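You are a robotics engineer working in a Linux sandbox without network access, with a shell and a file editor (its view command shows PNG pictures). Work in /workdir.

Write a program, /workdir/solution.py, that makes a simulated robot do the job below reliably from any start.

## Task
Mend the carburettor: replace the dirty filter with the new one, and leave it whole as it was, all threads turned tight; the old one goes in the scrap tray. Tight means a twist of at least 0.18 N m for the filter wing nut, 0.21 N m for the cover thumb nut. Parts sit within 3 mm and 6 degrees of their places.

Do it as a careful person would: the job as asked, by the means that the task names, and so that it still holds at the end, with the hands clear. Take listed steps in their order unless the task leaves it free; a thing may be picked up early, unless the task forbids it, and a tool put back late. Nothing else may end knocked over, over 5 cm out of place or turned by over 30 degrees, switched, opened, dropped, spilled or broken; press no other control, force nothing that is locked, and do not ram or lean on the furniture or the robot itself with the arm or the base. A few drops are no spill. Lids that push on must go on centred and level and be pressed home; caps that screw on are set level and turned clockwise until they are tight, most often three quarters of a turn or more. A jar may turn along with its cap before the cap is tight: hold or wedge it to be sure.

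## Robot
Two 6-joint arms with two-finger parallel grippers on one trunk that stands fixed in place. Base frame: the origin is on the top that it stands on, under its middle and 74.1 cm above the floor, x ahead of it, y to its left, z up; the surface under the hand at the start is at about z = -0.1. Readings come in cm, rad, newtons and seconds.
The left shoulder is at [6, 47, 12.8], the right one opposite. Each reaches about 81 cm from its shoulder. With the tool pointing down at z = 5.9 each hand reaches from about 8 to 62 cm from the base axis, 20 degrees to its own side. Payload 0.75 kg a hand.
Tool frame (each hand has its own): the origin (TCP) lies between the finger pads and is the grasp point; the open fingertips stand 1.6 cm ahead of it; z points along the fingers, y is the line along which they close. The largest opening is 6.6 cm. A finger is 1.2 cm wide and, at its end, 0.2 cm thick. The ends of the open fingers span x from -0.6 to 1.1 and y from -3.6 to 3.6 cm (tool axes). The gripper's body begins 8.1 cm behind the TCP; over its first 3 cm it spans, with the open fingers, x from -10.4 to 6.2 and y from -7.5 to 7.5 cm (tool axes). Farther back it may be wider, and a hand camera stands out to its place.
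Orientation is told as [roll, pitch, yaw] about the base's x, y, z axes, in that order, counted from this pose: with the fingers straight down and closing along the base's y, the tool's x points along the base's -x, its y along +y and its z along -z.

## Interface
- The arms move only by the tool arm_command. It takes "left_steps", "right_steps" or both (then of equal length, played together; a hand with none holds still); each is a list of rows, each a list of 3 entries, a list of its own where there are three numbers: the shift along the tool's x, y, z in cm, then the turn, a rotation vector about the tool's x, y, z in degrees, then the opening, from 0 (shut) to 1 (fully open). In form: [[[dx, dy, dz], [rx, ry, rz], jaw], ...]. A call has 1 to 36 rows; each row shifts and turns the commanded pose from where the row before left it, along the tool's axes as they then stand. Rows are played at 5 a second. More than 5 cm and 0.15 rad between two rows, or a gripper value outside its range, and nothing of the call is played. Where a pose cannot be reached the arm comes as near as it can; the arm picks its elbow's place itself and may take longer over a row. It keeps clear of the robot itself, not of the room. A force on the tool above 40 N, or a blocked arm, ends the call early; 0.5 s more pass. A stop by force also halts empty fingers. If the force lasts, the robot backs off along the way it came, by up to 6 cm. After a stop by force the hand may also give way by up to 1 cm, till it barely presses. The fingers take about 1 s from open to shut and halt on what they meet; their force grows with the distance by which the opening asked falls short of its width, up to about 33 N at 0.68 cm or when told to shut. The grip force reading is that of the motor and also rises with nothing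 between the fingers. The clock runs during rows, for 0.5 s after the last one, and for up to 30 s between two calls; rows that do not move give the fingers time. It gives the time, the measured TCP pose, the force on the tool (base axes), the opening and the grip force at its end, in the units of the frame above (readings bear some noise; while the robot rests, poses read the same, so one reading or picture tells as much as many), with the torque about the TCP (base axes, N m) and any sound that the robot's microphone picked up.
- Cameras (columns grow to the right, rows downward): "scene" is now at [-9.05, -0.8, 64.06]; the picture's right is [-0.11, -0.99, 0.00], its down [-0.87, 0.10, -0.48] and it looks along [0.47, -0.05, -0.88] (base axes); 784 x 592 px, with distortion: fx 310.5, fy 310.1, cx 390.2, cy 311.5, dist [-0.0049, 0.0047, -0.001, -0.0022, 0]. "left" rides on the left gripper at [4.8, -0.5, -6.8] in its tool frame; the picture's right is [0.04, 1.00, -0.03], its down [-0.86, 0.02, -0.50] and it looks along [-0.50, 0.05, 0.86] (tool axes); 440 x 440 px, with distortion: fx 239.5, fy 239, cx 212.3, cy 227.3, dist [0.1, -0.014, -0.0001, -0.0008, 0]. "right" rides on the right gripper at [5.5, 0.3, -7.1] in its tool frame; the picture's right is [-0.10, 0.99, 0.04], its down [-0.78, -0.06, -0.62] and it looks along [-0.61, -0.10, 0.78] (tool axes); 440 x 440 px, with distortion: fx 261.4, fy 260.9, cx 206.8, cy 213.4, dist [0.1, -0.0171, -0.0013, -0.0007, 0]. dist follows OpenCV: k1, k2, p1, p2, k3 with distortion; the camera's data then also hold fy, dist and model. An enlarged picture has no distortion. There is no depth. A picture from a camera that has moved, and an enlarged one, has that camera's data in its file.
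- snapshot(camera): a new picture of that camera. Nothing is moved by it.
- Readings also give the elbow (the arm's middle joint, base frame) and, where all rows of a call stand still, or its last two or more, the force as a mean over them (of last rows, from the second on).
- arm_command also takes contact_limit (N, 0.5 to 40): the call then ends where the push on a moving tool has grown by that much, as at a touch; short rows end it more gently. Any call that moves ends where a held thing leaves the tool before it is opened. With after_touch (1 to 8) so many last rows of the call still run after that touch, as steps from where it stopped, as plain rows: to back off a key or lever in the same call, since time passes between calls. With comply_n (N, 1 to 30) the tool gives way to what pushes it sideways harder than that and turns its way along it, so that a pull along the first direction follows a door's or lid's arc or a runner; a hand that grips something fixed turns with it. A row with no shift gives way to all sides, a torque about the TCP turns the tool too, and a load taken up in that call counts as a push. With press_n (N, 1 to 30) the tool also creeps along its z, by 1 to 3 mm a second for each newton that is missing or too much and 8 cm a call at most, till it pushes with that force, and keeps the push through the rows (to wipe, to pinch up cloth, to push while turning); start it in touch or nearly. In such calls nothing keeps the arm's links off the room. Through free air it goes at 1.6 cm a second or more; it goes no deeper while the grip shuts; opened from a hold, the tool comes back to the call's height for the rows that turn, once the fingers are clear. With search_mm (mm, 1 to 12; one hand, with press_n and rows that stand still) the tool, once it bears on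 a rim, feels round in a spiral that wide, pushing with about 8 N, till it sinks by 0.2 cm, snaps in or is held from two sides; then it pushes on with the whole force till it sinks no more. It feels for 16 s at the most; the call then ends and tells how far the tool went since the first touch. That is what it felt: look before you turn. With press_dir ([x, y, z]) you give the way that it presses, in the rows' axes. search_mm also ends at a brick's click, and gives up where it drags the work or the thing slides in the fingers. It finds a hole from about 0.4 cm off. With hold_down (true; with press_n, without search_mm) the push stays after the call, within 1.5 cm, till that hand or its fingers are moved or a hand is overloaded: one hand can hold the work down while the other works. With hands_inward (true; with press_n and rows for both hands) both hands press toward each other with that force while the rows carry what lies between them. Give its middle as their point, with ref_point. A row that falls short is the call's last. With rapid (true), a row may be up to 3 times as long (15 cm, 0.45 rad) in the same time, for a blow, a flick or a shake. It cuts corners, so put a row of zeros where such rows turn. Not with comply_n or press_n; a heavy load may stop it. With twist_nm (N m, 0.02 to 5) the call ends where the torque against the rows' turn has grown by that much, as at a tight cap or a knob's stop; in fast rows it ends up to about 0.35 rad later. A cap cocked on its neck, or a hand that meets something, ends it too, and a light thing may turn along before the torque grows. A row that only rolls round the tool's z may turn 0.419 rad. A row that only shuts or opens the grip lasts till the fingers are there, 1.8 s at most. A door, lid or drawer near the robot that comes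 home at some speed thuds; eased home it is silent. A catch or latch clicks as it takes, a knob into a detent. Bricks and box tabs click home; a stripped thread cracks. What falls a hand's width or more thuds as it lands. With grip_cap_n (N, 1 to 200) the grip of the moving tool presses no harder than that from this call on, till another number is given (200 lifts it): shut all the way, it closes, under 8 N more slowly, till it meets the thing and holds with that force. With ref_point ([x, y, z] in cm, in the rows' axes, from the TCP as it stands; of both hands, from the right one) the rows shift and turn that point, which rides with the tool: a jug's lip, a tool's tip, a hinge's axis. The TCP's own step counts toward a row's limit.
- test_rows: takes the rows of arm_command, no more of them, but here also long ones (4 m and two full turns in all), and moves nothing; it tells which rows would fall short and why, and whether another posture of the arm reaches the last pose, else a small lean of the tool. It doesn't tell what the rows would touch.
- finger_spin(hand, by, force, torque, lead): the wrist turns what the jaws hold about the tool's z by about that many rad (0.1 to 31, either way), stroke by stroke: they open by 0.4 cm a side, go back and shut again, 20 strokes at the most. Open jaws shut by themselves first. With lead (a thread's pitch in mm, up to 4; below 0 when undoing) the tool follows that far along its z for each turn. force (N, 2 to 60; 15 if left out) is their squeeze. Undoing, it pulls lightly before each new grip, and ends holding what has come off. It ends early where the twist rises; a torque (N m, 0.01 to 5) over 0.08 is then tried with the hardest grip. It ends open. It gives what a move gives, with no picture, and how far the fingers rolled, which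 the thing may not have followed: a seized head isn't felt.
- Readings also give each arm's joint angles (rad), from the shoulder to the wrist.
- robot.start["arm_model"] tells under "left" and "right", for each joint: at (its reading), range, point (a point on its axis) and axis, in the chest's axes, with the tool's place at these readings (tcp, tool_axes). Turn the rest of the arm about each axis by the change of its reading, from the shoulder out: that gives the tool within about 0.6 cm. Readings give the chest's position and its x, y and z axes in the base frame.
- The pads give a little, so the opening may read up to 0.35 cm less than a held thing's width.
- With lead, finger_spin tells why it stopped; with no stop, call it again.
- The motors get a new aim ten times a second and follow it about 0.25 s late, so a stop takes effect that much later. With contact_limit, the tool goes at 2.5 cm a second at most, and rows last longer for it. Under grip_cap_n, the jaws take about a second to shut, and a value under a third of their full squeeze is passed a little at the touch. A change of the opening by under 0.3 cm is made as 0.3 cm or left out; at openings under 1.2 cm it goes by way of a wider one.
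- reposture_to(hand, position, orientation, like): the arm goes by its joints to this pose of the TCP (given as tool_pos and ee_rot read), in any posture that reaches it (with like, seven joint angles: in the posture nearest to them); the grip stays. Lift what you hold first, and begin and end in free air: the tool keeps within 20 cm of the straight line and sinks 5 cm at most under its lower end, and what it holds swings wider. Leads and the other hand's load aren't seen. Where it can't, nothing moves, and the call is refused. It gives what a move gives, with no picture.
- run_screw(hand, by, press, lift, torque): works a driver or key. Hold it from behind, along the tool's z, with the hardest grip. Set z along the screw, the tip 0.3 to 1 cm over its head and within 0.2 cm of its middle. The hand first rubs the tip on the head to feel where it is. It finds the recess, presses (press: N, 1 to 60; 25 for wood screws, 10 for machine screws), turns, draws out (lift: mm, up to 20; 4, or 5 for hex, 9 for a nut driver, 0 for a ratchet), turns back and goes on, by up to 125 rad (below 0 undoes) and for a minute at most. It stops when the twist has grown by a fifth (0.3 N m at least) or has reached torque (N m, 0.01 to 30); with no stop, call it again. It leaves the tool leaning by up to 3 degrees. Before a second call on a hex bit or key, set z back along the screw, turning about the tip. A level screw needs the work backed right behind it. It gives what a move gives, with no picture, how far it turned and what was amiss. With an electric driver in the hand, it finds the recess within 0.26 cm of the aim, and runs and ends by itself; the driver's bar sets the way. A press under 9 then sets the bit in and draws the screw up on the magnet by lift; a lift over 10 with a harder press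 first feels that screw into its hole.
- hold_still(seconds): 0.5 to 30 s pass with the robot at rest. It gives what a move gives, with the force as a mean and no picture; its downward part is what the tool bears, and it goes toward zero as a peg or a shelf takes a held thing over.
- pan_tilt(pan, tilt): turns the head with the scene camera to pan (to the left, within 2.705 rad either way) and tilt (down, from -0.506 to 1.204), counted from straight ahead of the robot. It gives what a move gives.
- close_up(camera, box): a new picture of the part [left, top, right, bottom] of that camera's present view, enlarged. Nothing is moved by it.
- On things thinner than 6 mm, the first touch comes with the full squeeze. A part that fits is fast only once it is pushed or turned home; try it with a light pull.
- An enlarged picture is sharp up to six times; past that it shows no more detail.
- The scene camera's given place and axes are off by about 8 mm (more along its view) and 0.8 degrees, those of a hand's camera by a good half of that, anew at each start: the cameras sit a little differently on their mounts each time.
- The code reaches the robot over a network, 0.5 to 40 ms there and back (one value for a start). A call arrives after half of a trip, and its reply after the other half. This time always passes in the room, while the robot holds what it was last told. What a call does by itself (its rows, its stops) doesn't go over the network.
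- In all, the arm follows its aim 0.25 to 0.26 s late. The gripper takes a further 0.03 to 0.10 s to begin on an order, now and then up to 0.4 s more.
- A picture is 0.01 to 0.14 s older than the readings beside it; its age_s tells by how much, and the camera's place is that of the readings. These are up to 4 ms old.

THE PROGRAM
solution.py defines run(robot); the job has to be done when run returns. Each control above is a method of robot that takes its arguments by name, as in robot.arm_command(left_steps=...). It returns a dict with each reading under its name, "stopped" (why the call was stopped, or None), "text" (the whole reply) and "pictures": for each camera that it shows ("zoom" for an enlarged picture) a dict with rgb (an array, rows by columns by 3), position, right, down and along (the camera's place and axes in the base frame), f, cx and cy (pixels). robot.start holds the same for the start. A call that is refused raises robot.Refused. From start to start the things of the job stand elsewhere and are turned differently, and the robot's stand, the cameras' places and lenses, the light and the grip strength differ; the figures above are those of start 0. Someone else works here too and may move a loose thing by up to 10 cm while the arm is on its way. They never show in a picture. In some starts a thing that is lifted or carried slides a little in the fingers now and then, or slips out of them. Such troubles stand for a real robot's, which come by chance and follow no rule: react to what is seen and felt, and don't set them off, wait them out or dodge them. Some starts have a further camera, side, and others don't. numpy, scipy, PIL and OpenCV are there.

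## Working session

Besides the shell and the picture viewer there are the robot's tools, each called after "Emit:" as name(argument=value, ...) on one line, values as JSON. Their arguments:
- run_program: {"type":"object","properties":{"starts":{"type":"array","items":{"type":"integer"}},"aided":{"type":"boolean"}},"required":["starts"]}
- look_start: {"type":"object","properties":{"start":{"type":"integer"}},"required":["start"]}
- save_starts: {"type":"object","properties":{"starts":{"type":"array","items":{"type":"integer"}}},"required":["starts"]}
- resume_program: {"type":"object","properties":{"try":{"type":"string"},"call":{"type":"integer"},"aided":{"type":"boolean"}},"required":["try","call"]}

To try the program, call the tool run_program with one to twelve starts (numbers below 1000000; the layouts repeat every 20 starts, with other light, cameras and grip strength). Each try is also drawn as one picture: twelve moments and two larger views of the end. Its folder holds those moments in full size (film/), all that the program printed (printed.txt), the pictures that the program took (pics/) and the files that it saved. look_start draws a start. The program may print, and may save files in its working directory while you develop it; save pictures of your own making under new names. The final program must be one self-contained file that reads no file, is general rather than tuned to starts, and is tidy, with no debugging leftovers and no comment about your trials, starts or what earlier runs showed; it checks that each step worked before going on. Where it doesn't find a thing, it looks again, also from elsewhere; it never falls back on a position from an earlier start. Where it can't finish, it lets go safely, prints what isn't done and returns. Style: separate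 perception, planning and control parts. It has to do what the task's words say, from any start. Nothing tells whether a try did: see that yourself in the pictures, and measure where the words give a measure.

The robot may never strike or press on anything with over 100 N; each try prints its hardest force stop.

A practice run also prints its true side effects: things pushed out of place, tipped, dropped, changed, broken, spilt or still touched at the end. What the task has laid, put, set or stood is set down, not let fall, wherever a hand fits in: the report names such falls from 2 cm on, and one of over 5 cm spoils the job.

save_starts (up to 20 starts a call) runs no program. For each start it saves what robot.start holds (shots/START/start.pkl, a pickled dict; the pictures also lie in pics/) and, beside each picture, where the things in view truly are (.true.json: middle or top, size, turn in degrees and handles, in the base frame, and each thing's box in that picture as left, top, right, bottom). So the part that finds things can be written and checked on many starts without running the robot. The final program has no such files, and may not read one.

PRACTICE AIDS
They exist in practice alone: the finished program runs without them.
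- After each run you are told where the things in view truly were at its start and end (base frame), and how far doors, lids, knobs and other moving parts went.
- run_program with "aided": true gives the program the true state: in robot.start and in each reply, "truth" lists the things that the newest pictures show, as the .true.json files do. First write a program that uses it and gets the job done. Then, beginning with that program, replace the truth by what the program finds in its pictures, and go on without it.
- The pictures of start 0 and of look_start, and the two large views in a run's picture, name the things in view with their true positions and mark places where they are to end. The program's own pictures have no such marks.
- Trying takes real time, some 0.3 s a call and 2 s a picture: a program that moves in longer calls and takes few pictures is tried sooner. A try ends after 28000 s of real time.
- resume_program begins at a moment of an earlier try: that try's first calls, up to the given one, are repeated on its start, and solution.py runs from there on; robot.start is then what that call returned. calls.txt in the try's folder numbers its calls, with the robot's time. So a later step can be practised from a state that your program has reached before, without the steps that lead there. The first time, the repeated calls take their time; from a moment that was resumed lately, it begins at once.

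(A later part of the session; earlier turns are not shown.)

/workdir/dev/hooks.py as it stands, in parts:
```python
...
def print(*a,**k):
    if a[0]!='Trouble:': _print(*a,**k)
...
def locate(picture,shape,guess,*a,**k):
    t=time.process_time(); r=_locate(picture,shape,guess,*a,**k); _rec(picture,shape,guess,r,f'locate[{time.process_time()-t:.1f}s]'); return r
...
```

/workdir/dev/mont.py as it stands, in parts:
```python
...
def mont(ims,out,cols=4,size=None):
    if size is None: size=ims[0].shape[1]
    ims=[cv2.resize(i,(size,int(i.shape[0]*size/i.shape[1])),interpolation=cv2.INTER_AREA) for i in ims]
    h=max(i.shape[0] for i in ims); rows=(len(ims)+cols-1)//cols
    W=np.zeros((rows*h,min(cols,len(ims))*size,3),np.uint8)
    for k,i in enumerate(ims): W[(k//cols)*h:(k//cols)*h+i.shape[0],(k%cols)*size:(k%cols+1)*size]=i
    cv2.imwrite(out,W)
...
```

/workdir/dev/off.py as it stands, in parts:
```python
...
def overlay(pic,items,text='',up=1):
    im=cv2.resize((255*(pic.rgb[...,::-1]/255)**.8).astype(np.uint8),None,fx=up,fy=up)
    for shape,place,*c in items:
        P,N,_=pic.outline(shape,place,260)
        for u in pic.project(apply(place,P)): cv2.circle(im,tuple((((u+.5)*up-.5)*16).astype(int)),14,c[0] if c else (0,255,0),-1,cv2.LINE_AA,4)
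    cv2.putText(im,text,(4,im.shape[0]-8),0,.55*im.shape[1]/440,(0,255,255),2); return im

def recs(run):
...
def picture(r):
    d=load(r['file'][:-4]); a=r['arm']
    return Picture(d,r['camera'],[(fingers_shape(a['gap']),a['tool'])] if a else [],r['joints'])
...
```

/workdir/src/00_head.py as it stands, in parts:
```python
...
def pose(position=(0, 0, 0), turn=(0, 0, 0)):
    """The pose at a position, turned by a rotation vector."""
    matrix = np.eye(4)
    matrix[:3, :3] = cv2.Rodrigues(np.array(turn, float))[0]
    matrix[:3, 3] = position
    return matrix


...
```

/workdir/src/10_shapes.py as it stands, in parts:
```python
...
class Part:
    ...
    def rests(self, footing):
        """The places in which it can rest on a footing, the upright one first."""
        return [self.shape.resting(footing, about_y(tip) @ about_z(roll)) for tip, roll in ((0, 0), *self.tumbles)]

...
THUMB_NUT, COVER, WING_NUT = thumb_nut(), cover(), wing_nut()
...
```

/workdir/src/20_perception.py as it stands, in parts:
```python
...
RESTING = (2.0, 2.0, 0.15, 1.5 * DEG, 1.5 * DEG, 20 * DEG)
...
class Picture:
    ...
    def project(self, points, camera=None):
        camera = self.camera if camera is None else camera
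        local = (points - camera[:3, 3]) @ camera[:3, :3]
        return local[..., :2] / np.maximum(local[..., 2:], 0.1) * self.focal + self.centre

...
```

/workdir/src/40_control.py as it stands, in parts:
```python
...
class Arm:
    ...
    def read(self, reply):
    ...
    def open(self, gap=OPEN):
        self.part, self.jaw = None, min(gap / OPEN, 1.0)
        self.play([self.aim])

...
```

```bash
cd /workdir && cat src/50_job.py; cat dev/drops.py; cat dev/hooks.py; cat dev/resume.py; cat dev/build.sh; cat dev/ed.py
```

```text
# ======================================================================================
# The job
# ======================================================================================

class Job:
    TRIES = 8

    def __init__(self, robot):
        arms = [Arm(robot, name) for name in ("left", "right")]
        self.world = World([arm.kinematics.shoulder for arm in arms])
        self.workers = [Worker(arm, self.world) for arm in arms]
        self.scene = SceneCamera(robot)
        self.busy = None     # the worker whose arm is over the bench
        self.upset = False   # whether a trouble has broken off its work
        self.troubles = (Trouble, robot.Refused)

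    @property
    def fitter(self):
        """The worker nearest to the carburettor."""
        return self.workers[0]

    def holder(self, part):
        return next((worker for worker in self.workers if worker.arm.part is part), None)

    def engage(self, worker):
        """Clear the bench for a worker, or for the mast camera if it is None."""
        if self.busy not in (None, worker):
            self.busy.rest()
        self.busy = worker
        return worker

    # ---- getting to know the bench

    def survey(self):
        world = self.world
        for worker in self.workers:
            worker.rest()
        for pan in (0, 0.4, -0.4):
            leaflet = locate(self.scene.turn(pan, 1.0), LEAFLET, pose((40, 0, 0)), 35, ROUGHLY_STANDING, FINE)
            if not leaflet:
                continue
            world.leaflet = leaflet.place
            picture = self.scene.look(20 * heading(2 * pan), 33)
            sighting = locate(picture, CARBURETTOR, pose(BENCH), 35, UPRIGHT, heights=(-2.5, 0, 2),
                              allowed=world.before_leaflet)
            if sighting:
                along = picture.camera[:3, 2]
                world.carburettor = nudged(sighting.place, -along * sighting.place[2, 3] / along[2])
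                world.fitted = [DIRTY_FILTER, WING_NUT, COVER, THUMB_NUT]
                return
        raise Trouble("the carburettor is not to be seen")

    def adopt(self, carburettor):
        """Bring all that the mast camera tells into line with a better place of the carburettor."""
        world = self.world
        shift = carburettor[:3, 3] - world.axis
        world.carburettor, world.leaflet = carburettor, nudged(world.leaflet, shift)
        self.scene.shift = self.scene.shift + shift

    def calibrate(self):
        self.workers.sort(key=lambda worker: norm(worker.arm.kinematics.shoulder - self.world.axis))
        fitter, helper = self.workers
        place, sightings = self.engage(fitter).calibrate(9)
        self.adopt(place)
        self.adopt(calibrate(fitter.arm.kinematics, fitter.arm.mount, sightings, fitter.touch_top())[0])
        place, _ = self.engage(helper).calibrate(6)
        helper.arm.kinematics.shift += self.world.axis - place[:3, 3]

    def views(self, part, near):
        """Pictures in which to seek a thing, the likeliest first, each with the middle and the radius of the search."""
        world, blockers = self.world, self.world.blockers(part)
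        radius = 13 if part.pitch else 42
        for middle in world.tiles(near, radius):
            self.engage(None)
            yield self.scene.look(middle, 0.8 * radius, blockers), middle, radius
        for middle, worker in itertools.product(world.tiles(near, 20)[:5], self.workers):
            for tool in worker.lookouts(middle):
                self.engage(worker).travel(tool)
                yield worker.arm.look(middle, 20, blockers), middle, 22

    def find(self, part):
        world = self.world
        if part in world.places or part in world.fitted or self.holder(part):
            return
        near = world.misses[part][0] if part in world.misses else world.under(BENCH)
        if part in world.misses and part.grips and norm(near - world.axis) < 4:
            if self.engage(self.fitter).seek_on_stud(part) is not None:
                world.fitted.append(part)
                del world.misses[part]
                return
        for picture, middle, radius in self.views(part, near):
            sighting = locate_lost(picture, part, middle, radius, 0.58, allowed=partial(world.may_lie, part), least=0.5)
            if sighting:
                world.places[part] = sighting.place
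                return
        raise Trouble(f"the {part.name} is not to be seen")

    def review(self, part):
        """See with the mast camera whether a loose thing has been moved, and note where to."""
        world, place = self.world, self.world.places[part]
        picture = self.scene.look(place[:3, 3], 10 + part.shape.size / 2, world.blockers(part))
        sighting = locate(picture, part.shape, place, 12, least=0.55)
        moved = sighting and norm(part.shape.footing(sighting.place) - part.shape.footing(place)) > 1.5
        if moved:
            world.places[part] = sighting.place
        return moved

    # ---- moving parts

    def plan(self, part, goal, finishers):
        """The next carry on a part's way to the goal, its worker, and whether it is the last one."""
        for margin, stops in itertools.product(MARGINS, range(3)):
            workers = {Reach(worker.arm.kinematics, self.world, margin): worker for worker in self.workers}
            last = [reach for reach, worker in workers.items() if worker in finishers]
            carry = plan_carry(list(workers), last, part, self.world.place_of(part), goal, stops)
            if carry:
                return carry, workers[carry.reach], stops == 0
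        raise Trouble(f"the {part.name} is out of reach")

    def fetch(self, part, goal, finishers):
        """Get a part into the hand of one of the finishers. Returns that one, and the goal with the hand's yaw."""
        holder = self.holder(part)
        if holder:
            self.engage(holder)
            site = None if goal.on_stud else holder.reach.put(part, holder.arm.hold, goal)
            if site:
                return holder, site
            holder.park()
        self.find(part)
        for _ in range(8):
            carry, worker, last = self.plan(part, goal, finishers)
            if self.engage(worker).take(carry.pick):
                if last:
                    return worker, carry.site
                worker.set_down(carry.site)
        raise Trouble(f"the {part.name} cannot be got hold of")

    def take_off(self, part):
        self.find(part)
        if part in self.world.fitted and part.pitch:
            self.engage(self.fitter).unscrew(part)
        elif part in self.world.fitted:
            self.fetch(part, self.world.stud_site(part), [self.fitter])
        if self.holder(part):
            self.engage(self.holder(part)).park()

    def scrap(self, part):
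        world = self.world
        self.find(TRAY)
        self.find(part)
        if part in world.places and world.in_tray(part):
            return
        worker, site = self.fetch(part, world.tray_site(), self.workers)
        worker.carry_to(site)
        if self.review(TRAY):
            raise Trouble("the scrap tray has been moved")
        worker.set_down(site)
        worker.sight_loose(part)
        self.engage(None)
        self.review(TRAY)
        if not world.in_tray(part):
            raise Trouble(f"the {part.name} is not in the tray")

    def put_on(self, part):
        world, fitter = self.world, self.fitter
        self.find(part)
        if part not in world.fitted:
            _, site = self.fetch(part, world.stud_site(part), [fitter])
            if part.pitch:
                fitter.start_thread()
            else:
                fitter.fit(site)
        if part.pitch:
            self.engage(fitter).tighten(part)
        if not self.engage(fitter).is_seated(part):
            self.take_off(part)
            raise Trouble(f"the {part.name} did not go down to its seat")

    def withdraw(self):
        for worker in self.workers:
            if worker.arm.part:
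                self.engage(worker).park()
        self.engage(None)

    # ---- the order of the work

    def regroup(self):
        """After a trouble, take the hand clear and see how things stand."""
        if self.busy:
            self.busy.back_off()
        self.engage(None)
        for part in self.world.places:
            self.review(part)
        self.upset = False

    def persist(self, step):
        """Do a step; after a trouble, go on with it from where things then stand. True if it gets done."""
        for _ in range(self.TRIES):
            try:
                if self.upset:
                    self.regroup()
                step()
                return True
            except self.troubles as trouble:
                print("Trouble:", trouble)
                self.upset = True
                if isinstance(trouble, Dropped):
                    self.world.miss(trouble.part, trouble.position)
        return False

    def steps(self):
        return [("find the carburettor", self.survey), ("calibrate the arms", self.calibrate),
                *((f"find the {part.name}", partial(self.find, part)) for part in (TRAY, NEW_FILTER)),
                *((f"take off the {part.name}", partial(self.take_off, part)) for part in (THUMB_NUT, COVER, WING_NUT)),
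                ("put the dirty filter in the scrap tray", partial(self.scrap, DIRTY_FILTER)),
                *((f"fit the {part.name}", partial(self.put_on, part))
                  for part in (NEW_FILTER, WING_NUT, COVER, THUMB_NUT))]


def run(robot):
    job = Job(robot)
    left = [name for name, _ in itertools.dropwhile(lambda named: job.persist(named[1]), job.steps())]
    if not job.persist(job.withdraw):
        left.append("take the hands clear")
    print("Not done: " + "; ".join(left) if left else "Done.")
def go(job):
    Job.TRIES=4; rng=np.random.default_rng(SEED); w=job.world; f=job.fitter
    key={THUMB_NUT:'cover thumb nut',WING_NUT:'filter wing nut',NEW_FILTER:'new filter',COVER:'filter cover'}
    for part in PARTS:
        get=partial(job.fetch,part,w.stud_site(part),[f])
        if f.arm.part and f.arm.part is not part: f.park()
        if not f.arm.part and not job.persist(get): continue
        site=f.reach.parking(part,f.arm.hold)
        f.travel(hand_pose(site.footing+rng.uniform(10,18)*UP,f.arm.kinematics.outward(site.footing)+rng.uniform(-1.2,1.2),rng.uniform(25,50)*DEG))
        f.arm.open(); w.miss(part,f.arm.tool[:3,3]); job.upset=True; _S['troubles']=[]; c=_S['calls']
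        ok=job.persist(partial(job.find,part)); t=_S['truth'].get(key[part]); pl=w.places.get(part)
        ok=ok and job.persist(get)
        _print(part.name,c,t,'seen',pl is not None and (part.shape.footing(pl)[:2].round(1).tolist(),round(np.arccos(pl[2,2])/DEG)),'OK' if ok else 'FAIL',_S['calls']-c,_S['troubles'])
        if not ok: job.persist(job.withdraw); PARTS[:]=[p if p is not part else None for p in PARTS]
        while None in PARTS[PARTS.index(None) if None in PARTS else 0:]: return
    _S['troubles']=[]

# ---- development hooks (never part of the final program)
import pickle, time, traceback
np.set_printoptions(precision=2,suppress=True,linewidth=220)
_LOG=open('log.txt','w'); _S=dict(depth=0,calls=0,zooms=0,clock=0,recs=[],truth={},new={},plays=[],quiet=0,job=None)
import re
_print=print
def print(*a,**k):
    if a[0]!='Trouble:': _print(*a,**k)
def log(*a):
    t=''.join(f" <T {k.replace('filter ','').replace('cover t','t')[:5]} {v[0]} y{v[1]:.0f} t{v[2]}>" for k,v in _S['new'].items()); _S['new'].clear()
    print(f"{_S['calls']:4d} {_S['clock']:4.0f} "+' '*_S['depth']+re.sub(' +',' ',' '.join(map(str,a))+t).replace('[ ','[').replace(' ]',']'),file=_LOG,flush=True)
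def _ps(m): 
    return f"{m[:3,3]} yaw {bearing(m[:,0])/DEG:.0f} lean {np.arcsin(np.clip(m[:2,2],-1,1))/DEG}{'' if m[2,2]>0 else ' v'}"
def _s(x):
    if isinstance(x,Part): return x.name
    if isinstance(x,np.ndarray) and x.shape==(4,4): return _ps(x)
    if isinstance(x,Site): return f"Site{x.footing}{' lying'*x.lying} y{x.yaw/DEG:.0f}"
    if isinstance(x,Pick): return f"Pick({x.part.name} w{x.grip.width} y{x.yaw/DEG:.0f} t{x.tilt/DEG:.0f})"
    if isinstance(x,Worker): return x.arm.name
    if isinstance(x,(float,np.floating)): return f"{x:.2f}"
    if isinstance(x,(tuple,list)): return '('+', '.join(map(_s,x))+')'
    if isinstance(x,dict): return ''
    if callable(x): return getattr(x,'__name__','f')
    return str(x)[:80]
def _arm(a):
    t=a.tool; y,ti=yaw_and_tilt(t); w=_S['job'].world
    rel=apply(t,(0,0,PADS))-(w.axis if w.carburettor is not None else 0)
    return f"| {a.name[0]} {rel} y{y/DEG:.0f} t {ti/DEG:.1f} F {a.force} M {a.twist:.2f} gap {a.gap:.2f}"+(f" foot {(t@a.hold)[:3,3]-w.axis}" if a.part else '')
def _wrap(cls,name,after=True,before=True):
    f=getattr(cls,name,None)
    if f is None: return
    def g(self,*a,**k):
        if cls is Job: _S['job']=self
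        if before: log(name,*map(_s,a))
        _S['depth']+=1; c=_S['calls']; q=_S['quiet']; _S['quiet']+=name in ('lower','wind_up')
        try: r=f(self,*a,**k)
        except Exception as e:
            if not getattr(e,'_seen',0):
                log('!!',name,type(e).__name__,e); e._seen=1; _S.setdefault('troubles',[]).append(f"{_S['calls']}:{e}"[:70])
                if not isinstance(e,Trouble): log(traceback.format_exc())
            raise
        finally: _S['depth']-=1; _S['quiet']=q
        if after and not q: log('=' if before else '.',name,f"({_S['calls']-c})",'' if r is None else _s(r),_arm(self) if cls is Arm else '')
        return r
    g.__name__=name
    setattr(cls,name,g)
for n in 'anchor settle lower roll wind_up tug feel_in shut'.split(): _wrap(Arm,n,before=False)
for n,f in list(vars(Worker).items()):
    if callable(f) and n not in ('__init__','look','lookouts','sight','sight_fitted','sight_loose','seek_on_stud','inspect','strokes','travel','rest','clasp','check_hold','let_go','carry_to','lift'): _wrap(Worker,n,after=False)
for n in ('travel','clasp','check_hold'): _wrap(Worker,n,after=False,before=False)
_read=Arm.read
def _read2(self,r):
    _read(self,r)
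    if hasattr(self,'aim'): _S['plays'].append((_S['calls'],self.name,self.aim.copy(),self.joints.copy(),self.force,self.twist,self.gap,self.aim_known,self.tool,dict(_S['truth']),r.get(self.name+'_moment')))
Arm.read=_read2
for n,f in list(vars(Job).items()):
    if callable(f) and n not in ('__init__','views','engage','holder','persist','find','plan','review','regroup'): _wrap(Job,n,after=False)
_names={id(v):k for k,v in list(globals().items()) if isinstance(v,Shape)}; _names.update({id(v.shape):k for k,v in list(globals().items()) if isinstance(v,Part)})
def _rec(picture,shape,guess,r,note):
    nm=_names.get(id(shape),'?'); arm=getattr(picture,'arm',None); w=_S['job'].world
    _S['recs'].append(dict(zoom=picture.zoom,call=_S['calls'],shape=nm,guess=guess,place=r and r.place,score=r and r.score,camera=picture.camera,joints=picture.joints,arm=arm,axis=None if w.carburettor is None else w.axis.copy(),note=note))
    pickle.dump(_S['recs'],open('recs.pkl','wb'))
    extra=''
    if r and arm and arm['held']==nm: extra=' HOLD '+_ps(inverse(arm['tool'])@r.place)
    log(note,f'#{picture.zoom}',nm,'none' if not r else f"{r.score:.2f} d {r.place[:3,3]-guess[:3,3]} {_ps(r.place)}"+extra)
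_locate=locate
def locate(picture,shape,guess,*a,**k):
    t=time.process_time(); r=_locate(picture,shape,guess,*a,**k); _rec(picture,shape,guess,r,f'locate[{time.process_time()-t:.1f}s]'); return r
_calibrate=calibrate
def calibrate(k,m,s,touch=None):
    p,e=_calibrate(k,m,s,touch); log('calib',k.offsets/DEG,(inverse(m)@k.camera_error@m)[:3,3],p[:3,3],np.array(e)); return p,e
def _look(cls):
    f=cls.look
    def g(self,*a,**k):
        p=f(self,*a,**k); p.zoom=_S['calls']
        if cls is Arm: p.arm=dict(name=self.name,mount=self.mount,tool=self.tool,gap=self.gap,held=self.part and _names[id(self.part.shape)],shoulder=self.kinematics.shoulder)
        return p
    cls.look=g
_look(Arm); _look(SceneCamera)
class _Robot:
    def __init__(s,r): s.r=r; s.start=r.start; s.Refused=r.Refused; s.peak=0
    def __getattr__(s,n):
        def g(**k):
            _S['calls']+=1
            r=getattr(s.r,n)(**k); _S['clock']=r.get('clock',_S['clock'])
            if r.get('stopped'): log('STOP',r['stopped'][:150])
            for l in r.get('text','').splitlines():
                if 'sound' in l.lower() or 'heard' in l.lower() or 'microphone' in l.lower(): log('SOUND',l[:200])
            for h in ('left','right'):
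                if h+'_ft_force' in r:
                    F=norm(r[h+'_ft_force']); s.peak=max(s.peak,F)
                    if F>25: log('FORCE',h,r[h+'_ft_force'])
            for t in r.get('truth') or []:
                if 'centre' in t:
                    v=(t['centre'],t.get('yaw'),t.get('tilt'))
                    if _S['truth'].get(t['name'])!=v: _S['truth'][t['name']]=v; _S['new'][t['name']]=v
            return r
        return g
_run=run
def run(robot):
    R=_Robot(robot); t=time.process_time()
    try: _run(R)
    except Exception as e: _print('CRASH',repr(e)[:200],[f'{f.name}:{f.line}'[:90] for f in traceback.extract_tb(e.__traceback__) if f.name!='g'][-2:])
    finally: pickle.dump(_S['plays'],open('plays.pkl','wb')); _print('peak',round(R.peak),'cpu',round(time.process_time()-t),_S.get('troubles',''))
import io, base64, zlib
_named={id(v):k for k,v in list(globals().items()) if isinstance(v,(Part,Solid,Shape,type)) and not k.startswith('_')}
class _P(pickle.Pickler):
    def persistent_id(s,o):
        if isinstance(o,_Robot): return '@robot'
        if isinstance(o,type) and o.__name__=='Refused': return '@refused'
        return _named.get(id(o))
_S['snaps']={}
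def _snapping(name):
    f=getattr(Arm,name)
    def g(self,*a,**k):
        try: return f(self,*a,**k)
        finally:
            b=io.BytesIO(); _P(b).dump(_S['job']); _S['snaps'][_S['calls']]=zlib.compress(b.getvalue())
    setattr(Arm,name,g)
_snapping('play'); _snapping('anchor')
_run2=run
def run(robot):
    try: _run2(robot)
    finally: pickle.dump(_S['snaps'],open('snaps.pkl','wb'))
def _restore(R,text):
    class U(pickle.Unpickler):
        def persistent_load(s,k): return R if k=='@robot' else R.Refused if k=='@refused' else globals()[k]
    job=_S['job']=U(io.BytesIO(zlib.decompress(base64.b64decode(text)))).load(); return job
Reach.margin=0.7
# resume.py RUN CALL tail.py : tail defines go(job)
import sys,pickle,base64,glob,os
S=pickle.load(open(glob.glob(f'/workdir/runs/{sys.argv[1]}/snaps.pkl')[0],'rb')); c=int(sys.argv[2]); k=max(n for n in S if n<=c)
open('/tmp/tail.py','w').write(open(sys.argv[3]).read()+f"\ndef _run(R):\n    _S['calls']={c}\n    go(_restore(R,{base64.b64encode(S[k])!r}))\n")
os.system('sh /workdir/dev/build.sh /tmp/tail.py'); print('state of call',k)
#!/bin/sh
cd /workdir && cat src/*.py dev/hooks.py $1 > solution.py && python -m py_compile solution.py
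# tiny editing helper: sub(file, old, new); block(file, start, end, new)
def _p(f):
    import glob; return glob.glob(f'/workdir/src/{f}*.py')[0] if f[0].isdigit() else f
def sub(f,old,new):
    p=_p(f); s=open(p).read(); assert s.count(old)==1,(s.count(old),old); open(p,'w').write(s.replace(old,new))
def block(f,start,end,new):
    p=_p(f); s=open(p).read(); assert s.count(start)==1,(s.count(start),start); a=s.index(start); b=s.index(end,a+len(start)) if end else len(s)
    open(p,'w').write(s[:a]+new+s[b:])
```

```bash
cd /workdir && cat runs/035_start140/printed.txt | cut -c1-400; grep -n "locate" runs/035_start140/log.txt | tail -40 | cut -c1-220; cat dev/show.py
```

```text
new filter 394 ([20.7, 16.0, 2.8], 121.0, 0) seen ([20.6, 15.1], 0) OK 15 []
new filter 411 ([16.8, 13.6, 2.8], 85.0, 0) seen ([16.7, 12.7], 1) OK 17 []
thumb nut 451 ([28.5, 17.3, 0.7], 124.0, 180) seen ([-4.5, -1.4], 90) FAIL 33 ['466:the thumb nut is out of reach', '472:the thumb nut is out of reach', '478:the thumb nut is out of reach', '484:the thumb nut is out of reach']
peak 14 cpu 75 ['466:the thumb nut is out of reach', '472:the thumb nut is out of reach', '478:the thumb nut is out of reach', '484:the thumb nut is out of reach']
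51: 461  752 locate[0.6s] #461 THUMB_NUT none
52: 462  752 locate[0.5s] #462 THUMB_NUT none
53: 462  752 locate[4.6s] #462 THUMB_NUT none
54: 462  752 locate[0.6s] #462 THUMB_NUT none
55: 463  752 locate[0.5s] #463 THUMB_NUT none
56: 463  752 locate[3.6s] #463 THUMB_NUT none
57: 463  752 locate[0.6s] #463 THUMB_NUT none
58: 464  752 locate[0.5s] #464 THUMB_NUT none
59: 464  752 locate[3.2s] #464 THUMB_NUT none
60: 464  752 locate[0.5s] #464 THUMB_NUT none
61: 465  752 locate[0.5s] #465 THUMB_NUT none
62: 465  752 locate[3.7s] #465 THUMB_NUT none
63: 465  752 locate[0.6s] #465 THUMB_NUT none
64: 466  752 locate[0.5s] #466 THUMB_NUT none
65: 466  752 locate[3.7s] #466 THUMB_NUT 0.53 d [-4.2 -11.76 -0.] [-4.51 -2.21 1.59] yaw -71 lean [-1.74 88.26] v
66: 466  752 locate[0.6s] #466 THUMB_NUT none
69: 467  752 locate[0.6s] #467 TRAY 0.72 d [-0.09 0.03 0.02] [23.51 -23.53 0.] yaw 89 lean [0.77 -0.96]
70: 468  752 locate[0.1s] #468 COVER 0.88 d [-0.36 -0.51 0.02] [5.65 20.49 0.02] yaw -33 lean [0.08 0.08]
71: 469  752 locate[1.8s] #469 WING_NUT 0.74 d [-0.81 -0.42 -0.01] [26.1 32.61 -0.] yaw -56 lean [-0.01 -0.]
72: 470  752 locate[0.1s] #470 DIRTY_FILTER 0.81 d [-0.49 -0.22 0.02] [23.32 -23.51 0.46] yaw -8 lean [0.01 0.01]
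73: 471  752 locate[0.1s] #471 NEW_FILTER 0.82 d [-0.29 -0.43 -0.01] [17.69 17.53 -0.01] yaw -135 lean [0.03 0.06]
74: 472  752 locate[4.5s] #472 THUMB_NUT none
77: 473  752 locate[0.6s] #473 TRAY 0.72 d [-0.09 0.02 0.01] [23.51 -23.53 -0.01] yaw 89 lean [0.77 -0.97]
78: 474  752 locate[0.1s] #474 COVER 0.89 d [-0.36 -0.52 0.03] [5.64 20.49 0.03] yaw -31 lean [0.09 0.09]
79: 475  752 locate[1.8s] #475 WING_NUT 0.74 d [-0.81 -0.42 -0.01] [26.1 32.61 -0.] yaw -56 lean [-0.01 -0.]
80: 476  752 locate[0.1s] #476 DIRTY_FILTER 0.81 d [-0.5 -0.22 0.02] [23.32 -23.51 0.47] yaw -8 lean [0.03 0.01]
81: 477  752 locate[0.1s] #477 NEW_FILTER 0.82 d [-0.29 -0.44 -0.01] [17.69 17.53 -0.01] yaw -135 lean [0.03 0.07]
82: 478  752 locate[4.3s] #478 THUMB_NUT none
85: 479  752 locate[0.6s] #479 TRAY 0.73 d [-0.09 0.02 0.01] [23.51 -23.53 -0.01] yaw 89 lean [0.78 -0.97]
86: 480  752 locate[0.1s] #480 COVER 0.89 d [-0.36 -0.52 0.03] [5.64 20.48 0.03] yaw -31 lean [0.09 0.1]
87: 481  752 locate[1.8s] #481 WING_NUT 0.75 d [-0.81 -0.41 -0.01] [26.1 32.61 -0.] yaw -56 lean [-0.01 -0.]
88: 482  752 locate[0.1s] #482 DIRTY_FILTER 0.82 d [-0.5 -0.21 0.02] [23.32 -23.51 0.47] yaw -9 lean [0.02 0.]
89: 483  752 locate[0.1s] #483 NEW_FILTER 0.81 d [-0.29 -0.44 -0.01] [17.69 17.53 -0.] yaw -135 lean [0.03 0.06]
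90: 484  752 locate[4.8s] #484 THUMB_NUT none
93: 485  752 locate[0.6s] #485 TRAY 0.72 d [-0.09 0.01 0.] [23.51 -23.54 -0.01] yaw 89 lean [0.77 -0.98]
94: 486  752 locate[0.1s] #486 COVER 0.88 d [-0.36 -0.52 0.03] [5.64 20.48 0.03] yaw -32 lean [0.09 0.1]
95: 487  752 locate[1.8s] #487 WING_NUT 0.75 d [-0.81 -0.42 -0.01] [26.1 32.61 -0.] yaw -56 lean [-0.01 -0.]
96: 488  752 locate[0.1s] #488 DIRTY_FILTER 0.81 d [-0.5 -0.22 0.02] [23.32 -23.51 0.47] yaw -8 lean [0.02 0.01]
97: 489  752 locate[0.1s] #489 NEW_FILTER 0.83 d [-0.29 -0.44 -0.01] [17.69 17.53 -0.01] yaw -136 lean [0.03 0.07]
98: 490  752 locate[4.8s] #490 THUMB_NUT 0.57 d [3.86 5.89 -0.] [-0.64 3.68 1.59] yaw 119 lean [11.43 -78.57] v
exec(open('/workdir/dev/off.py').read())
# show.py RUN COLS SIZE [shape names or zoom numbers]
R=recs(sys.argv[1]); sel=sys.argv[4:]; raw='raw' in sel; sel=[s for s in sel if s!='raw']; ims=[]
for r in R:
    if sel and r['shape'] not in sel and str(r['zoom']) not in sel: continue
    p=picture(r); ok=r['place'] is not None
    ims.append(overlay(p,[] if raw or r['S'] is None else [(r['S'],r['place'],(0,255,0)) if ok else (r['S'],r['guess'],(0,0,255))],f"{r['zoom']} {r['shape']} {r['score'] or 0:.2f}",max(1,int(sys.argv[3])/p.rgb.shape[1])))
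mont(ims,'/tmp/m.png',int(sys.argv[2]),int(sys.argv[3]))
```

```bash
cd /workdir && grep -n "locate" runs/035_start140/log.txt | sed -n 1,30p | cut -c1-200; ls runs/035_start140/pics | head -80 | tr '\n' ' '; cat dev/off.py
```

```text
3: 387  623   locate[0.1s] #387 NEW_FILTER 0.89 d [0.07 0.35 -0.07] [17.53 1.5 -0.07] yaw 0 lean [0.39 0.05] <T leafl [47.5, 7.2, 13.2] y-96 t0>
7: 399  647 locate[0.6s] #399 TRAY 0.72 d [-0.09 0.02 0.01] [23.51 -23.54 -0.01] yaw 89 lean [0.78 -0.96]
8: 400  647 locate[0.6s] #400 THUMB_NUT 0.79 d [-0.64 -0.51 0.] [17.48 26.49 0.01] yaw -23 lean [0.01 0.] <T wing [26.3, 33.6, 0.8] y-56 t0>
9: 401  647 locate[0.1s] #401 COVER 0.88 d [-0.36 -0.52 0.03] [5.64 20.48 0.03] yaw -31 lean [0.09 0.1]
10: 402  647 locate[1.9s] #402 WING_NUT 0.75 d [-0.81 -0.42 -0.01] [26.1 32.61 -0.] yaw -56 lean [-0.01 -0.]
11: 403  647 locate[0.1s] #403 DIRTY_FILTER 0.82 d [-0.49 -0.22 0.02] [23.32 -23.51 0.46] yaw -6 lean [0.01 -0.]
12: 404  647 locate[0.3s] #404 NEW_FILTER 0.88 d [2.61 -2.99 -0.01] [20.63 15.11 -0.] yaw 0 lean [0.35 0.29]
15: 406  658   locate[0.0s] #406 NEW_FILTER 0.86 d [0.36 0.27 -0.11] [21.01 15.39 -0.1] yaw -1 lean [0.05 0.04]
16: 406  658   locate[1.6s] #406 NEW_FILTER none
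21: 416  680 locate[0.6s] #416 TRAY 0.73 d [-0.1 0.01 0.01] [23.5 -23.54 -0.] yaw 89 lean [0.77 -0.97]
22: 417  680 locate[0.6s] #417 THUMB_NUT 0.78 d [-0.63 -0.51 0.] [17.48 26.49 0.01] yaw -25 lean [0.01 0.01]
23: 418  680 locate[0.1s] #418 COVER 0.88 d [-0.36 -0.52 0.03] [5.64 20.48 0.03] yaw -31 lean [0.09 0.1]
24: 419  680 locate[2.0s] #419 WING_NUT 0.74 d [-0.81 -0.42 -0.01] [26.1 32.6 -0.] yaw -56 lean [-0.01 -0.]
25: 420  680 locate[0.1s] #420 DIRTY_FILTER 0.81 d [-0.5 -0.22 0.02] [23.32 -23.51 0.47] yaw -8 lean [0.02 0.01]
26: 421  680 locate[0.3s] #421 NEW_FILTER 0.81 d [-1.13 -5.4 0.] [16.72 12.7 0.] yaw 1 lean [0.38 0.35]
29: 424  692   locate[0.0s] #424 NEW_FILTER 0.83 d [0.27 0.31 -0.08] [17. 13.03 -0.08] yaw -1 lean [0.12 0.15]
30: 424  692   locate[1.7s] #424 NEW_FILTER none
35: 431  711    locate[0.0s] #431 NEW_FILTER 0.91 d [0.02 -0.02 0.04] [18.05 17.88 3.05] yaw -134 lean [-0.03 0.59] HOLD [-0.13 0.03 5.15] yaw 107 lean [0.05 -0.36] v <T new f [17.8, 18.4, 5.9] y-50 t
39: 445  729   locate[0.2s] #445 THUMB_NUT 0.73 d [-0.01 -0.06 -0.03] [18.1 26.94 -0.02] yaw -12 lean [-0.01 -0.]
44: 456  752 locate[0.6s] #456 TRAY 0.72 d [-0.09 0.01 0.01] [23.51 -23.54 -0.01] yaw 89 lean [0.77 -0.97] <T thumb [28.5, 17.3, 0.7] y124 t180>
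45: 457  752 locate[0.1s] #457 COVER 0.88 d [-0.36 -0.52 0.03] [5.64 20.48 0.03] yaw -32 lean [0.08 0.1]
46: 458  752 locate[1.8s] #458 WING_NUT 0.74 d [-0.81 -0.42 -0.01] [26.1 32.61 -0.] yaw -56 lean [-0.01 -0.]
47: 459  752 locate[0.1s] #459 DIRTY_FILTER 0.81 d [-0.49 -0.22 0.02] [23.32 -23.51 0.46] yaw -8 lean [0.01 0.01]
48: 460  752 locate[0.1s] #460 NEW_FILTER 0.85 d [-0.29 -0.43 -0.01] [17.69 17.53 -0.01] yaw -136 lean [0.04 0.06]
49: 461  752 locate[0.6s] #461 THUMB_NUT none
50: 461  752 locate[3.9s] #461 THUMB_NUT none
51: 461  752 locate[0.6s] #461 THUMB_NUT none
52: 462  752 locate[0.5s] #462 THUMB_NUT none
53: 462  752 locate[4.6s] #462 THUMB_NUT none
54: 462  752 locate[0.6s] #462 THUMB_NUT none
426_zoom.json 426_zoom.png 431_zoom.json 431_zoom.png 443_zoom.json 443_zoom.png 444_zoom.json 444_zoom.png 445_zoom.json 445_zoom.png 446_zoom.json 446_zoom.png 447_zoom.json 447_zoom.png 448_zoom.json 448_zoom.png 451_zoom.json 451_zoom.png 461_zoom.json 461_zoom.png 462_zoom.json 462_zoom.png 463_zoom.json 463_zoom.png 464_zoom.json 464_zoom.png 465_zoom.json 465_zoom.png 466_zoom.json 466_zoom.png 469_zoom.json 469_zoom.png 477_zoom.json 477_zoom.png 491_zoom.json 491_zoom.png 503_zoom.json 503_zoom.png 504_zoom.json 504_zoom.png 505_zoom.json 505_zoom.png 506_zoom.json 506_zoom.png 507_zoom.json 507_zoom.png 508_zoom.json 508_zoom.png 509_zoom.json 509_zoom.png 510_zoom.json 510_zoom.png 511_zoom.json 511_zoom.png 512_zoom.json 512_zoom.png 514_zoom.json 514_zoom.png 515_zoom.json 515_zoom.png 516_zoom.json 516_zoom.png 517_zoom.json 517_zoom.png 518_zoom.json 518_zoom.png 519_zoom.json 519_zoom.png 520_zoom.json 520_zoom.png 521_zoom.json 521_zoom.png 522_zoom.json 522_zoom.png 523_zoom.json 523_zoom.png 524_zoom.json 524_zoom.png 525_zoom.json 525_zoom.png #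 offline helpers: library + picture loading + overlays
import glob,os,sys,json,pickle,time
for _f in sorted(glob.glob('/workdir/src/*.py')): exec(compile(open(_f).read(),_f,'exec'))
np.set_printoptions(precision=2,suppress=True,linewidth=200)
sys.path.insert(0,'/workdir/dev'); from mont import mont
def load(path):
    d=json.load(open(path+'.json')); d['rgb']=cv2.imread(path+'.png')[...,::-1].copy(); return d
def overlay(pic,items,text='',up=1):
    im=cv2.resize((255*(pic.rgb[...,::-1]/255)**.8).astype(np.uint8),None,fx=up,fy=up)
    for shape,place,*c in items:
        P,N,_=pic.outline(shape,place,260)
        for u in pic.project(apply(place,P)): cv2.circle(im,tuple((((u+.5)*up-.5)*16).astype(int)),14,c[0] if c else (0,255,0),-1,cv2.LINE_AA,4)
    cv2.putText(im,text,(4,im.shape[0]-8),0,.55*im.shape[1]/440,(0,255,255),2); return im

def recs(run):
    run=glob.glob(f'/workdir/runs/{run}')[0]
    R=pickle.load(open(run+'/recs.pkl','rb'))
    calls=[int(l.split()[0]) for l in open(run+'/calls.txt') if 'close_up' in l]
    files=sorted(glob.glob(run+'/pics/*_zoom.png'),key=lambda f:int(os.path.basename(f).split('_')[0]))
    fmap=dict(zip(calls,files))
    for r in R:
        r['file']=fmap.get(r['zoom']); r['run']=run
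        g=globals().get(r['shape']); r['S']=getattr(g,'shape',g)
    return R
def picture(r):
    d=load(r['file'][:-4]); a=r['arm']
    return Picture(d,r['camera'],[(fingers_shape(a['gap']),a['tool'])] if a else [],r['joints'])
def plot(series,out='/tmp/m.png',W=1500,H=170,x=None):
    im=np.full((H*len(series),W,3),255,np.uint8)
    for k,(name,ys) in enumerate(series):
        ys=np.atleast_2d(ys); lo,hi=np.nanpercentile(ys,.5),np.nanpercentile(ys,99.5); lo,hi=lo-.1*(hi-lo),hi+.1*(hi-lo)
        xs=np.arange(ys.shape[1]) if x is None else np.array(x); X=lambda v:int(60+(v-xs.min())/(np.ptp(xs))*(W-70)); Y=lambda v:int(k*H+H-(np.clip(v,lo,hi)-lo)/(hi-lo)*H)
        cv2.line(im,(0,k*H),(W,k*H),(0,0,0)); cv2.line(im,(60,Y(0)),(W,Y(0)),(180,180,180))
        for t in np.linspace(xs.min(),xs.max(),13): cv2.putText(im,f'{t:.0f}',(X(t),k*H+H-3),0,.35,(0,0,0))
        for y,c in zip(ys,[(255,0,0),(0,0,255),(0,160,0)]):
            for a,b in zip(xs,y):
                if np.isfinite(b): cv2.circle(im,(X(a),Y(b)),2,c,-1)
        cv2.putText(im,name,(2,k*H+H//2),0,.45,(0,0,0)); cv2.putText(im,f'{hi:.2f}',(2,k*H+14),0,.45,(0,0,0)); cv2.putText(im,f'{lo:.2f}',(2,k*H+H-4),0,.45,(0,0,0))
    cv2.imwrite(out,im)
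def torques(K,q,F,M):
    T=K.nominal_pose(q); J=jacobian(lambda v:np.r_[K.nominal_pose(v)[:3,3]/100,turn_of(K.nominal_pose(v)@inverse(T))],q)
    return -J.T@np.r_[F,M]
```

```bash
cd /workdir && cat > /tmp/s.py <<'E'
exec(open('/workdir/dev/off.py').read())
R=recs('035_start140'); ims=[]; seen=set()
for r in R:
    if r['zoom'] in (461,462,463,464,465,466) and r['zoom'] not in seen:
        seen.add(r['zoom']); p=picture(r)
        ims.append(overlay(p,[(THUMB_NUT.shape,pose((28.4,16.4,0)),(0,0,255))],f"{r['zoom']} {r['guess'][:2,3]}"))
mont(ims,'/tmp/m.png',3,600)
E
python /tmp/s.py
```

```text
Traceback (most recent call last):
  File "/tmp/s.py", line 5, in <module>
    seen.add(r['zoom']); p=picture(r)
                           ~~~~~~~^^^
  File "<string>", line 26, in picture
TypeError: 'NoneType' object is not subscriptable
```

View /tmp/m.png

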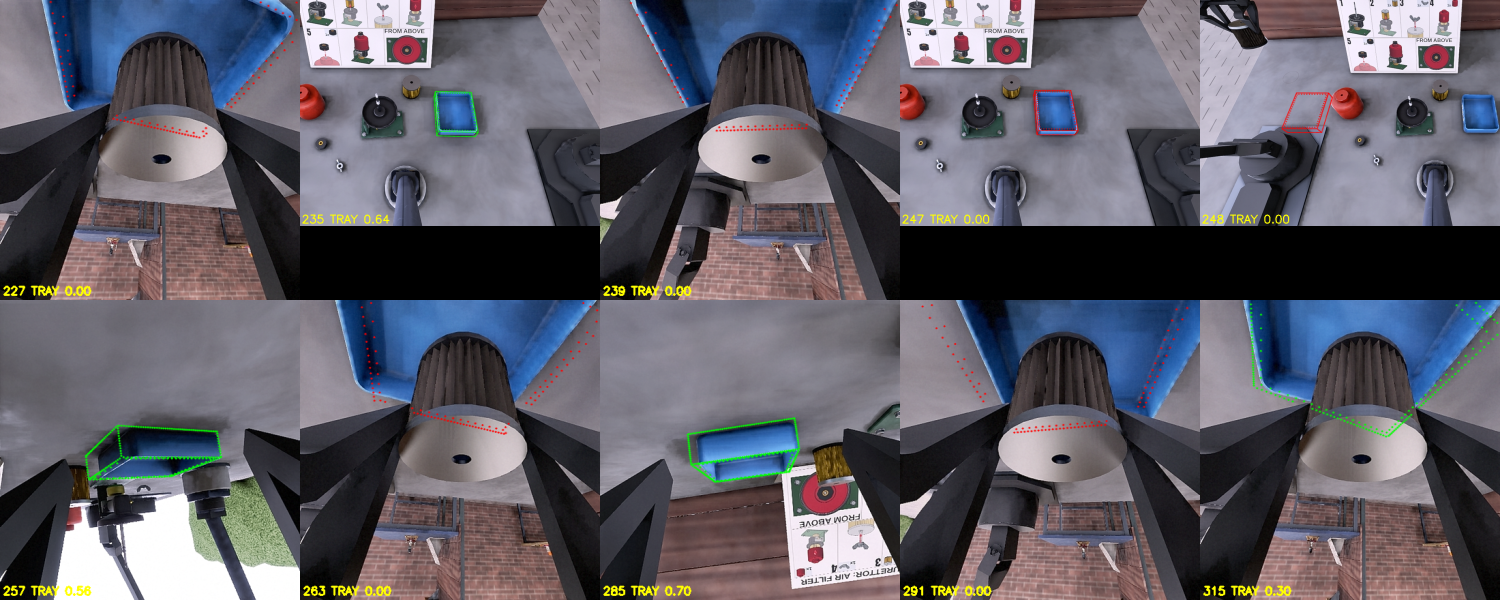

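```bash
cd /workdir && head -5 runs/035_start140/calls.txt | cut -c1-150; grep -c close_up runs/035_start140/calls.txt; ls runs/035_start140/pics/*.png | wc -l; grep close_up runs/035_start140/calls.txt | tail -3 | cut -c1-100; wc -l runs/035_start140/calls.txt
```

```text
1 0.8 s reposture_to
2 7.3 s arm_command
3 8.0 s reposture_to
4 13.8 s arm_command
5 14.9 s pan_tilt
84
53
488 809.5 s close_up
489 809.6 s close_up
490 809.7 s close_up
490 runs/035_start140/calls.txt
```

```bash
cd /workdir && sed -i 's/fmap=dict(zip(calls,files))/fmap=dict(zip(calls[::-1],files[::-1]))/' dev/off.py && python /tmp/s.py
```

```text
(no output)
```

View /tmp/m.png

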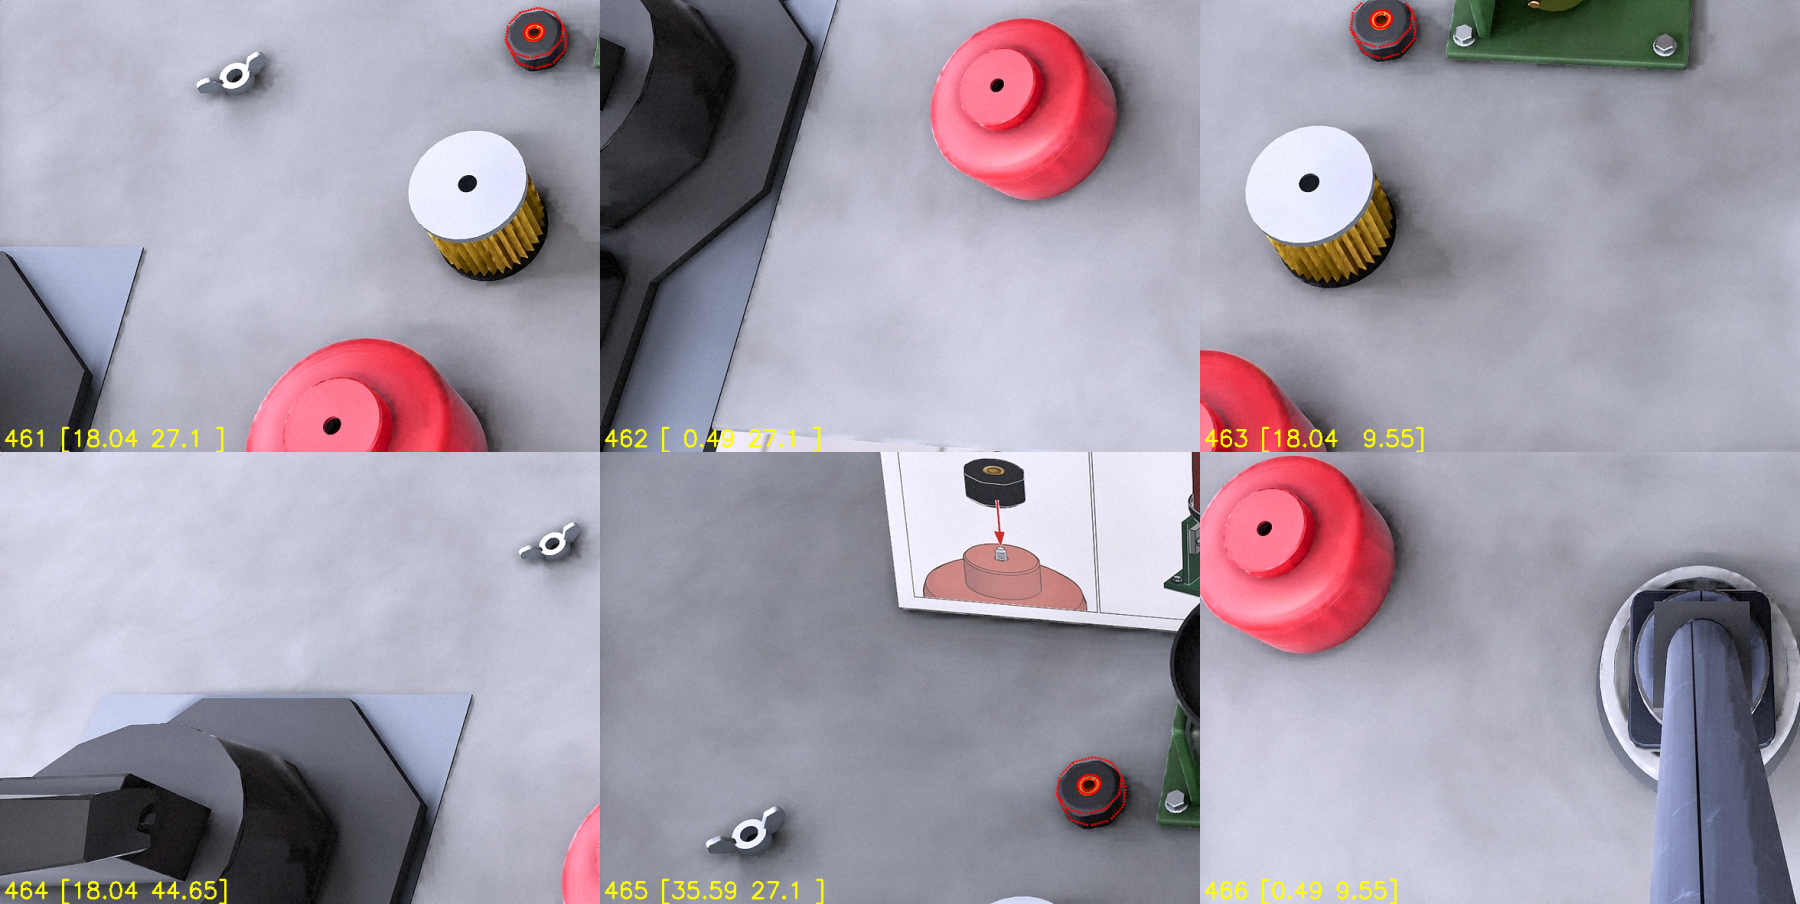

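```bash
cd /workdir && cat > /tmp/s.py <<'E'
exec(open('/workdir/dev/off.py').read())
R=recs('035_start140'); ims=[]; seen=set()
for r in R:
    if r['zoom'] in (461,463,465) and r['zoom'] not in seen:
        seen.add(r['zoom']); p=picture(r)
        for rest in THUMB_NUT.rests(np.array([28.4,16.4,0])):
            s=locate(p,THUMB_NUT.shape,rest,3,RESTING,least=0.1)
            print(r['zoom'],s and (s.score,s.place[:3,3],s.place[:3,2]))
            im=overlay(p,[(THUMB_NUT.shape,s.place)] if s else [],up=4)
            u=(p.project(np.array([28.4,16.4,.8]))*4).astype(int); im=cv2.copyMakeBorder(im,300,300,300,300,0)[u[1]+60:u[1]+540,u[0]+60:u[0]+540]
            ims.append(im)
        for rest in THUMB_NUT.rests(r['guess'][:3,3]*(1,1,0)):
            s=locate(p,THUMB_NUT.shape,rest,13,RESTING,least=0.1); print('   wide',s and (s.score,s.place[:3,3]))
mont(ims,'/tmp/m.png',3,400)
E
python /tmp/s.py
```

```text
461 (np.float64(0.7118872291577756), array([28.28, 16.39,  0.01]), array([0.01, 0.01, 1.  ]))
461 (np.float64(0.3804652189733344), array([28.33, 16.42,  1.6 ]), array([ 0.91,  0.42, -0.01]))
461 (np.float64(0.6555035056914548), array([28.3 , 16.4 ,  1.62]), array([ 0.01,  0.  , -1.  ]))
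   wide (np.float64(0.3173211032958261), array([25.74, 32.1 , -0.  ]))
   wide (np.float64(0.4483235682374226), array([ 9.9 , 18.73,  1.59]))
   wide (np.float64(0.26493766939877594), array([25.66, 32.05,  1.6 ]))
463 (np.float64(0.7216709478187258), array([28.29, 16.39,  0.01]), array([0.  , 0.01, 1.  ]))
463 (np.float64(0.4605724591863859), array([29.84, 16.94,  1.59]), array([-0.94, -0.33,  0.01]))
463 (np.float64(0.6662064265259087), array([28.3 , 16.41,  1.61]), array([ 0.  ,  0.01, -1.  ]))
   wide (np.float64(0.1987034808215521), array([16.16, 16.97,  0.01]))
   wide (np.float64(0.498920508429879), array([17.45, 15.37,  1.59]))
   wide (np.float64(0.2058626015456045), array([15.81, 16.82,  1.59]))
465 (np.float64(0.6901245569579434), array([28.29, 16.4 ,  0.  ]), array([0.01, 0.01, 1.  ]))
465 (np.float64(0.34563446891264216), array([28.35, 16.43,  1.61]), array([ 0.94,  0.35, -0.01]))
465 (np.float64(0.5945154742272376), array([28.3 , 16.41,  1.63]), array([ 0.01,  0.01, -1.  ]))
   wide (np.float64(0.2480083119998992), array([25.59, 32.29, -0.  ]))
   wide (np.float64(0.39812106905889433), array([42.07, 19.19,  1.6 ]))
   wide (np.float64(0.1968890427679494), array([25.79, 32.1 ,  1.6 ]))
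```

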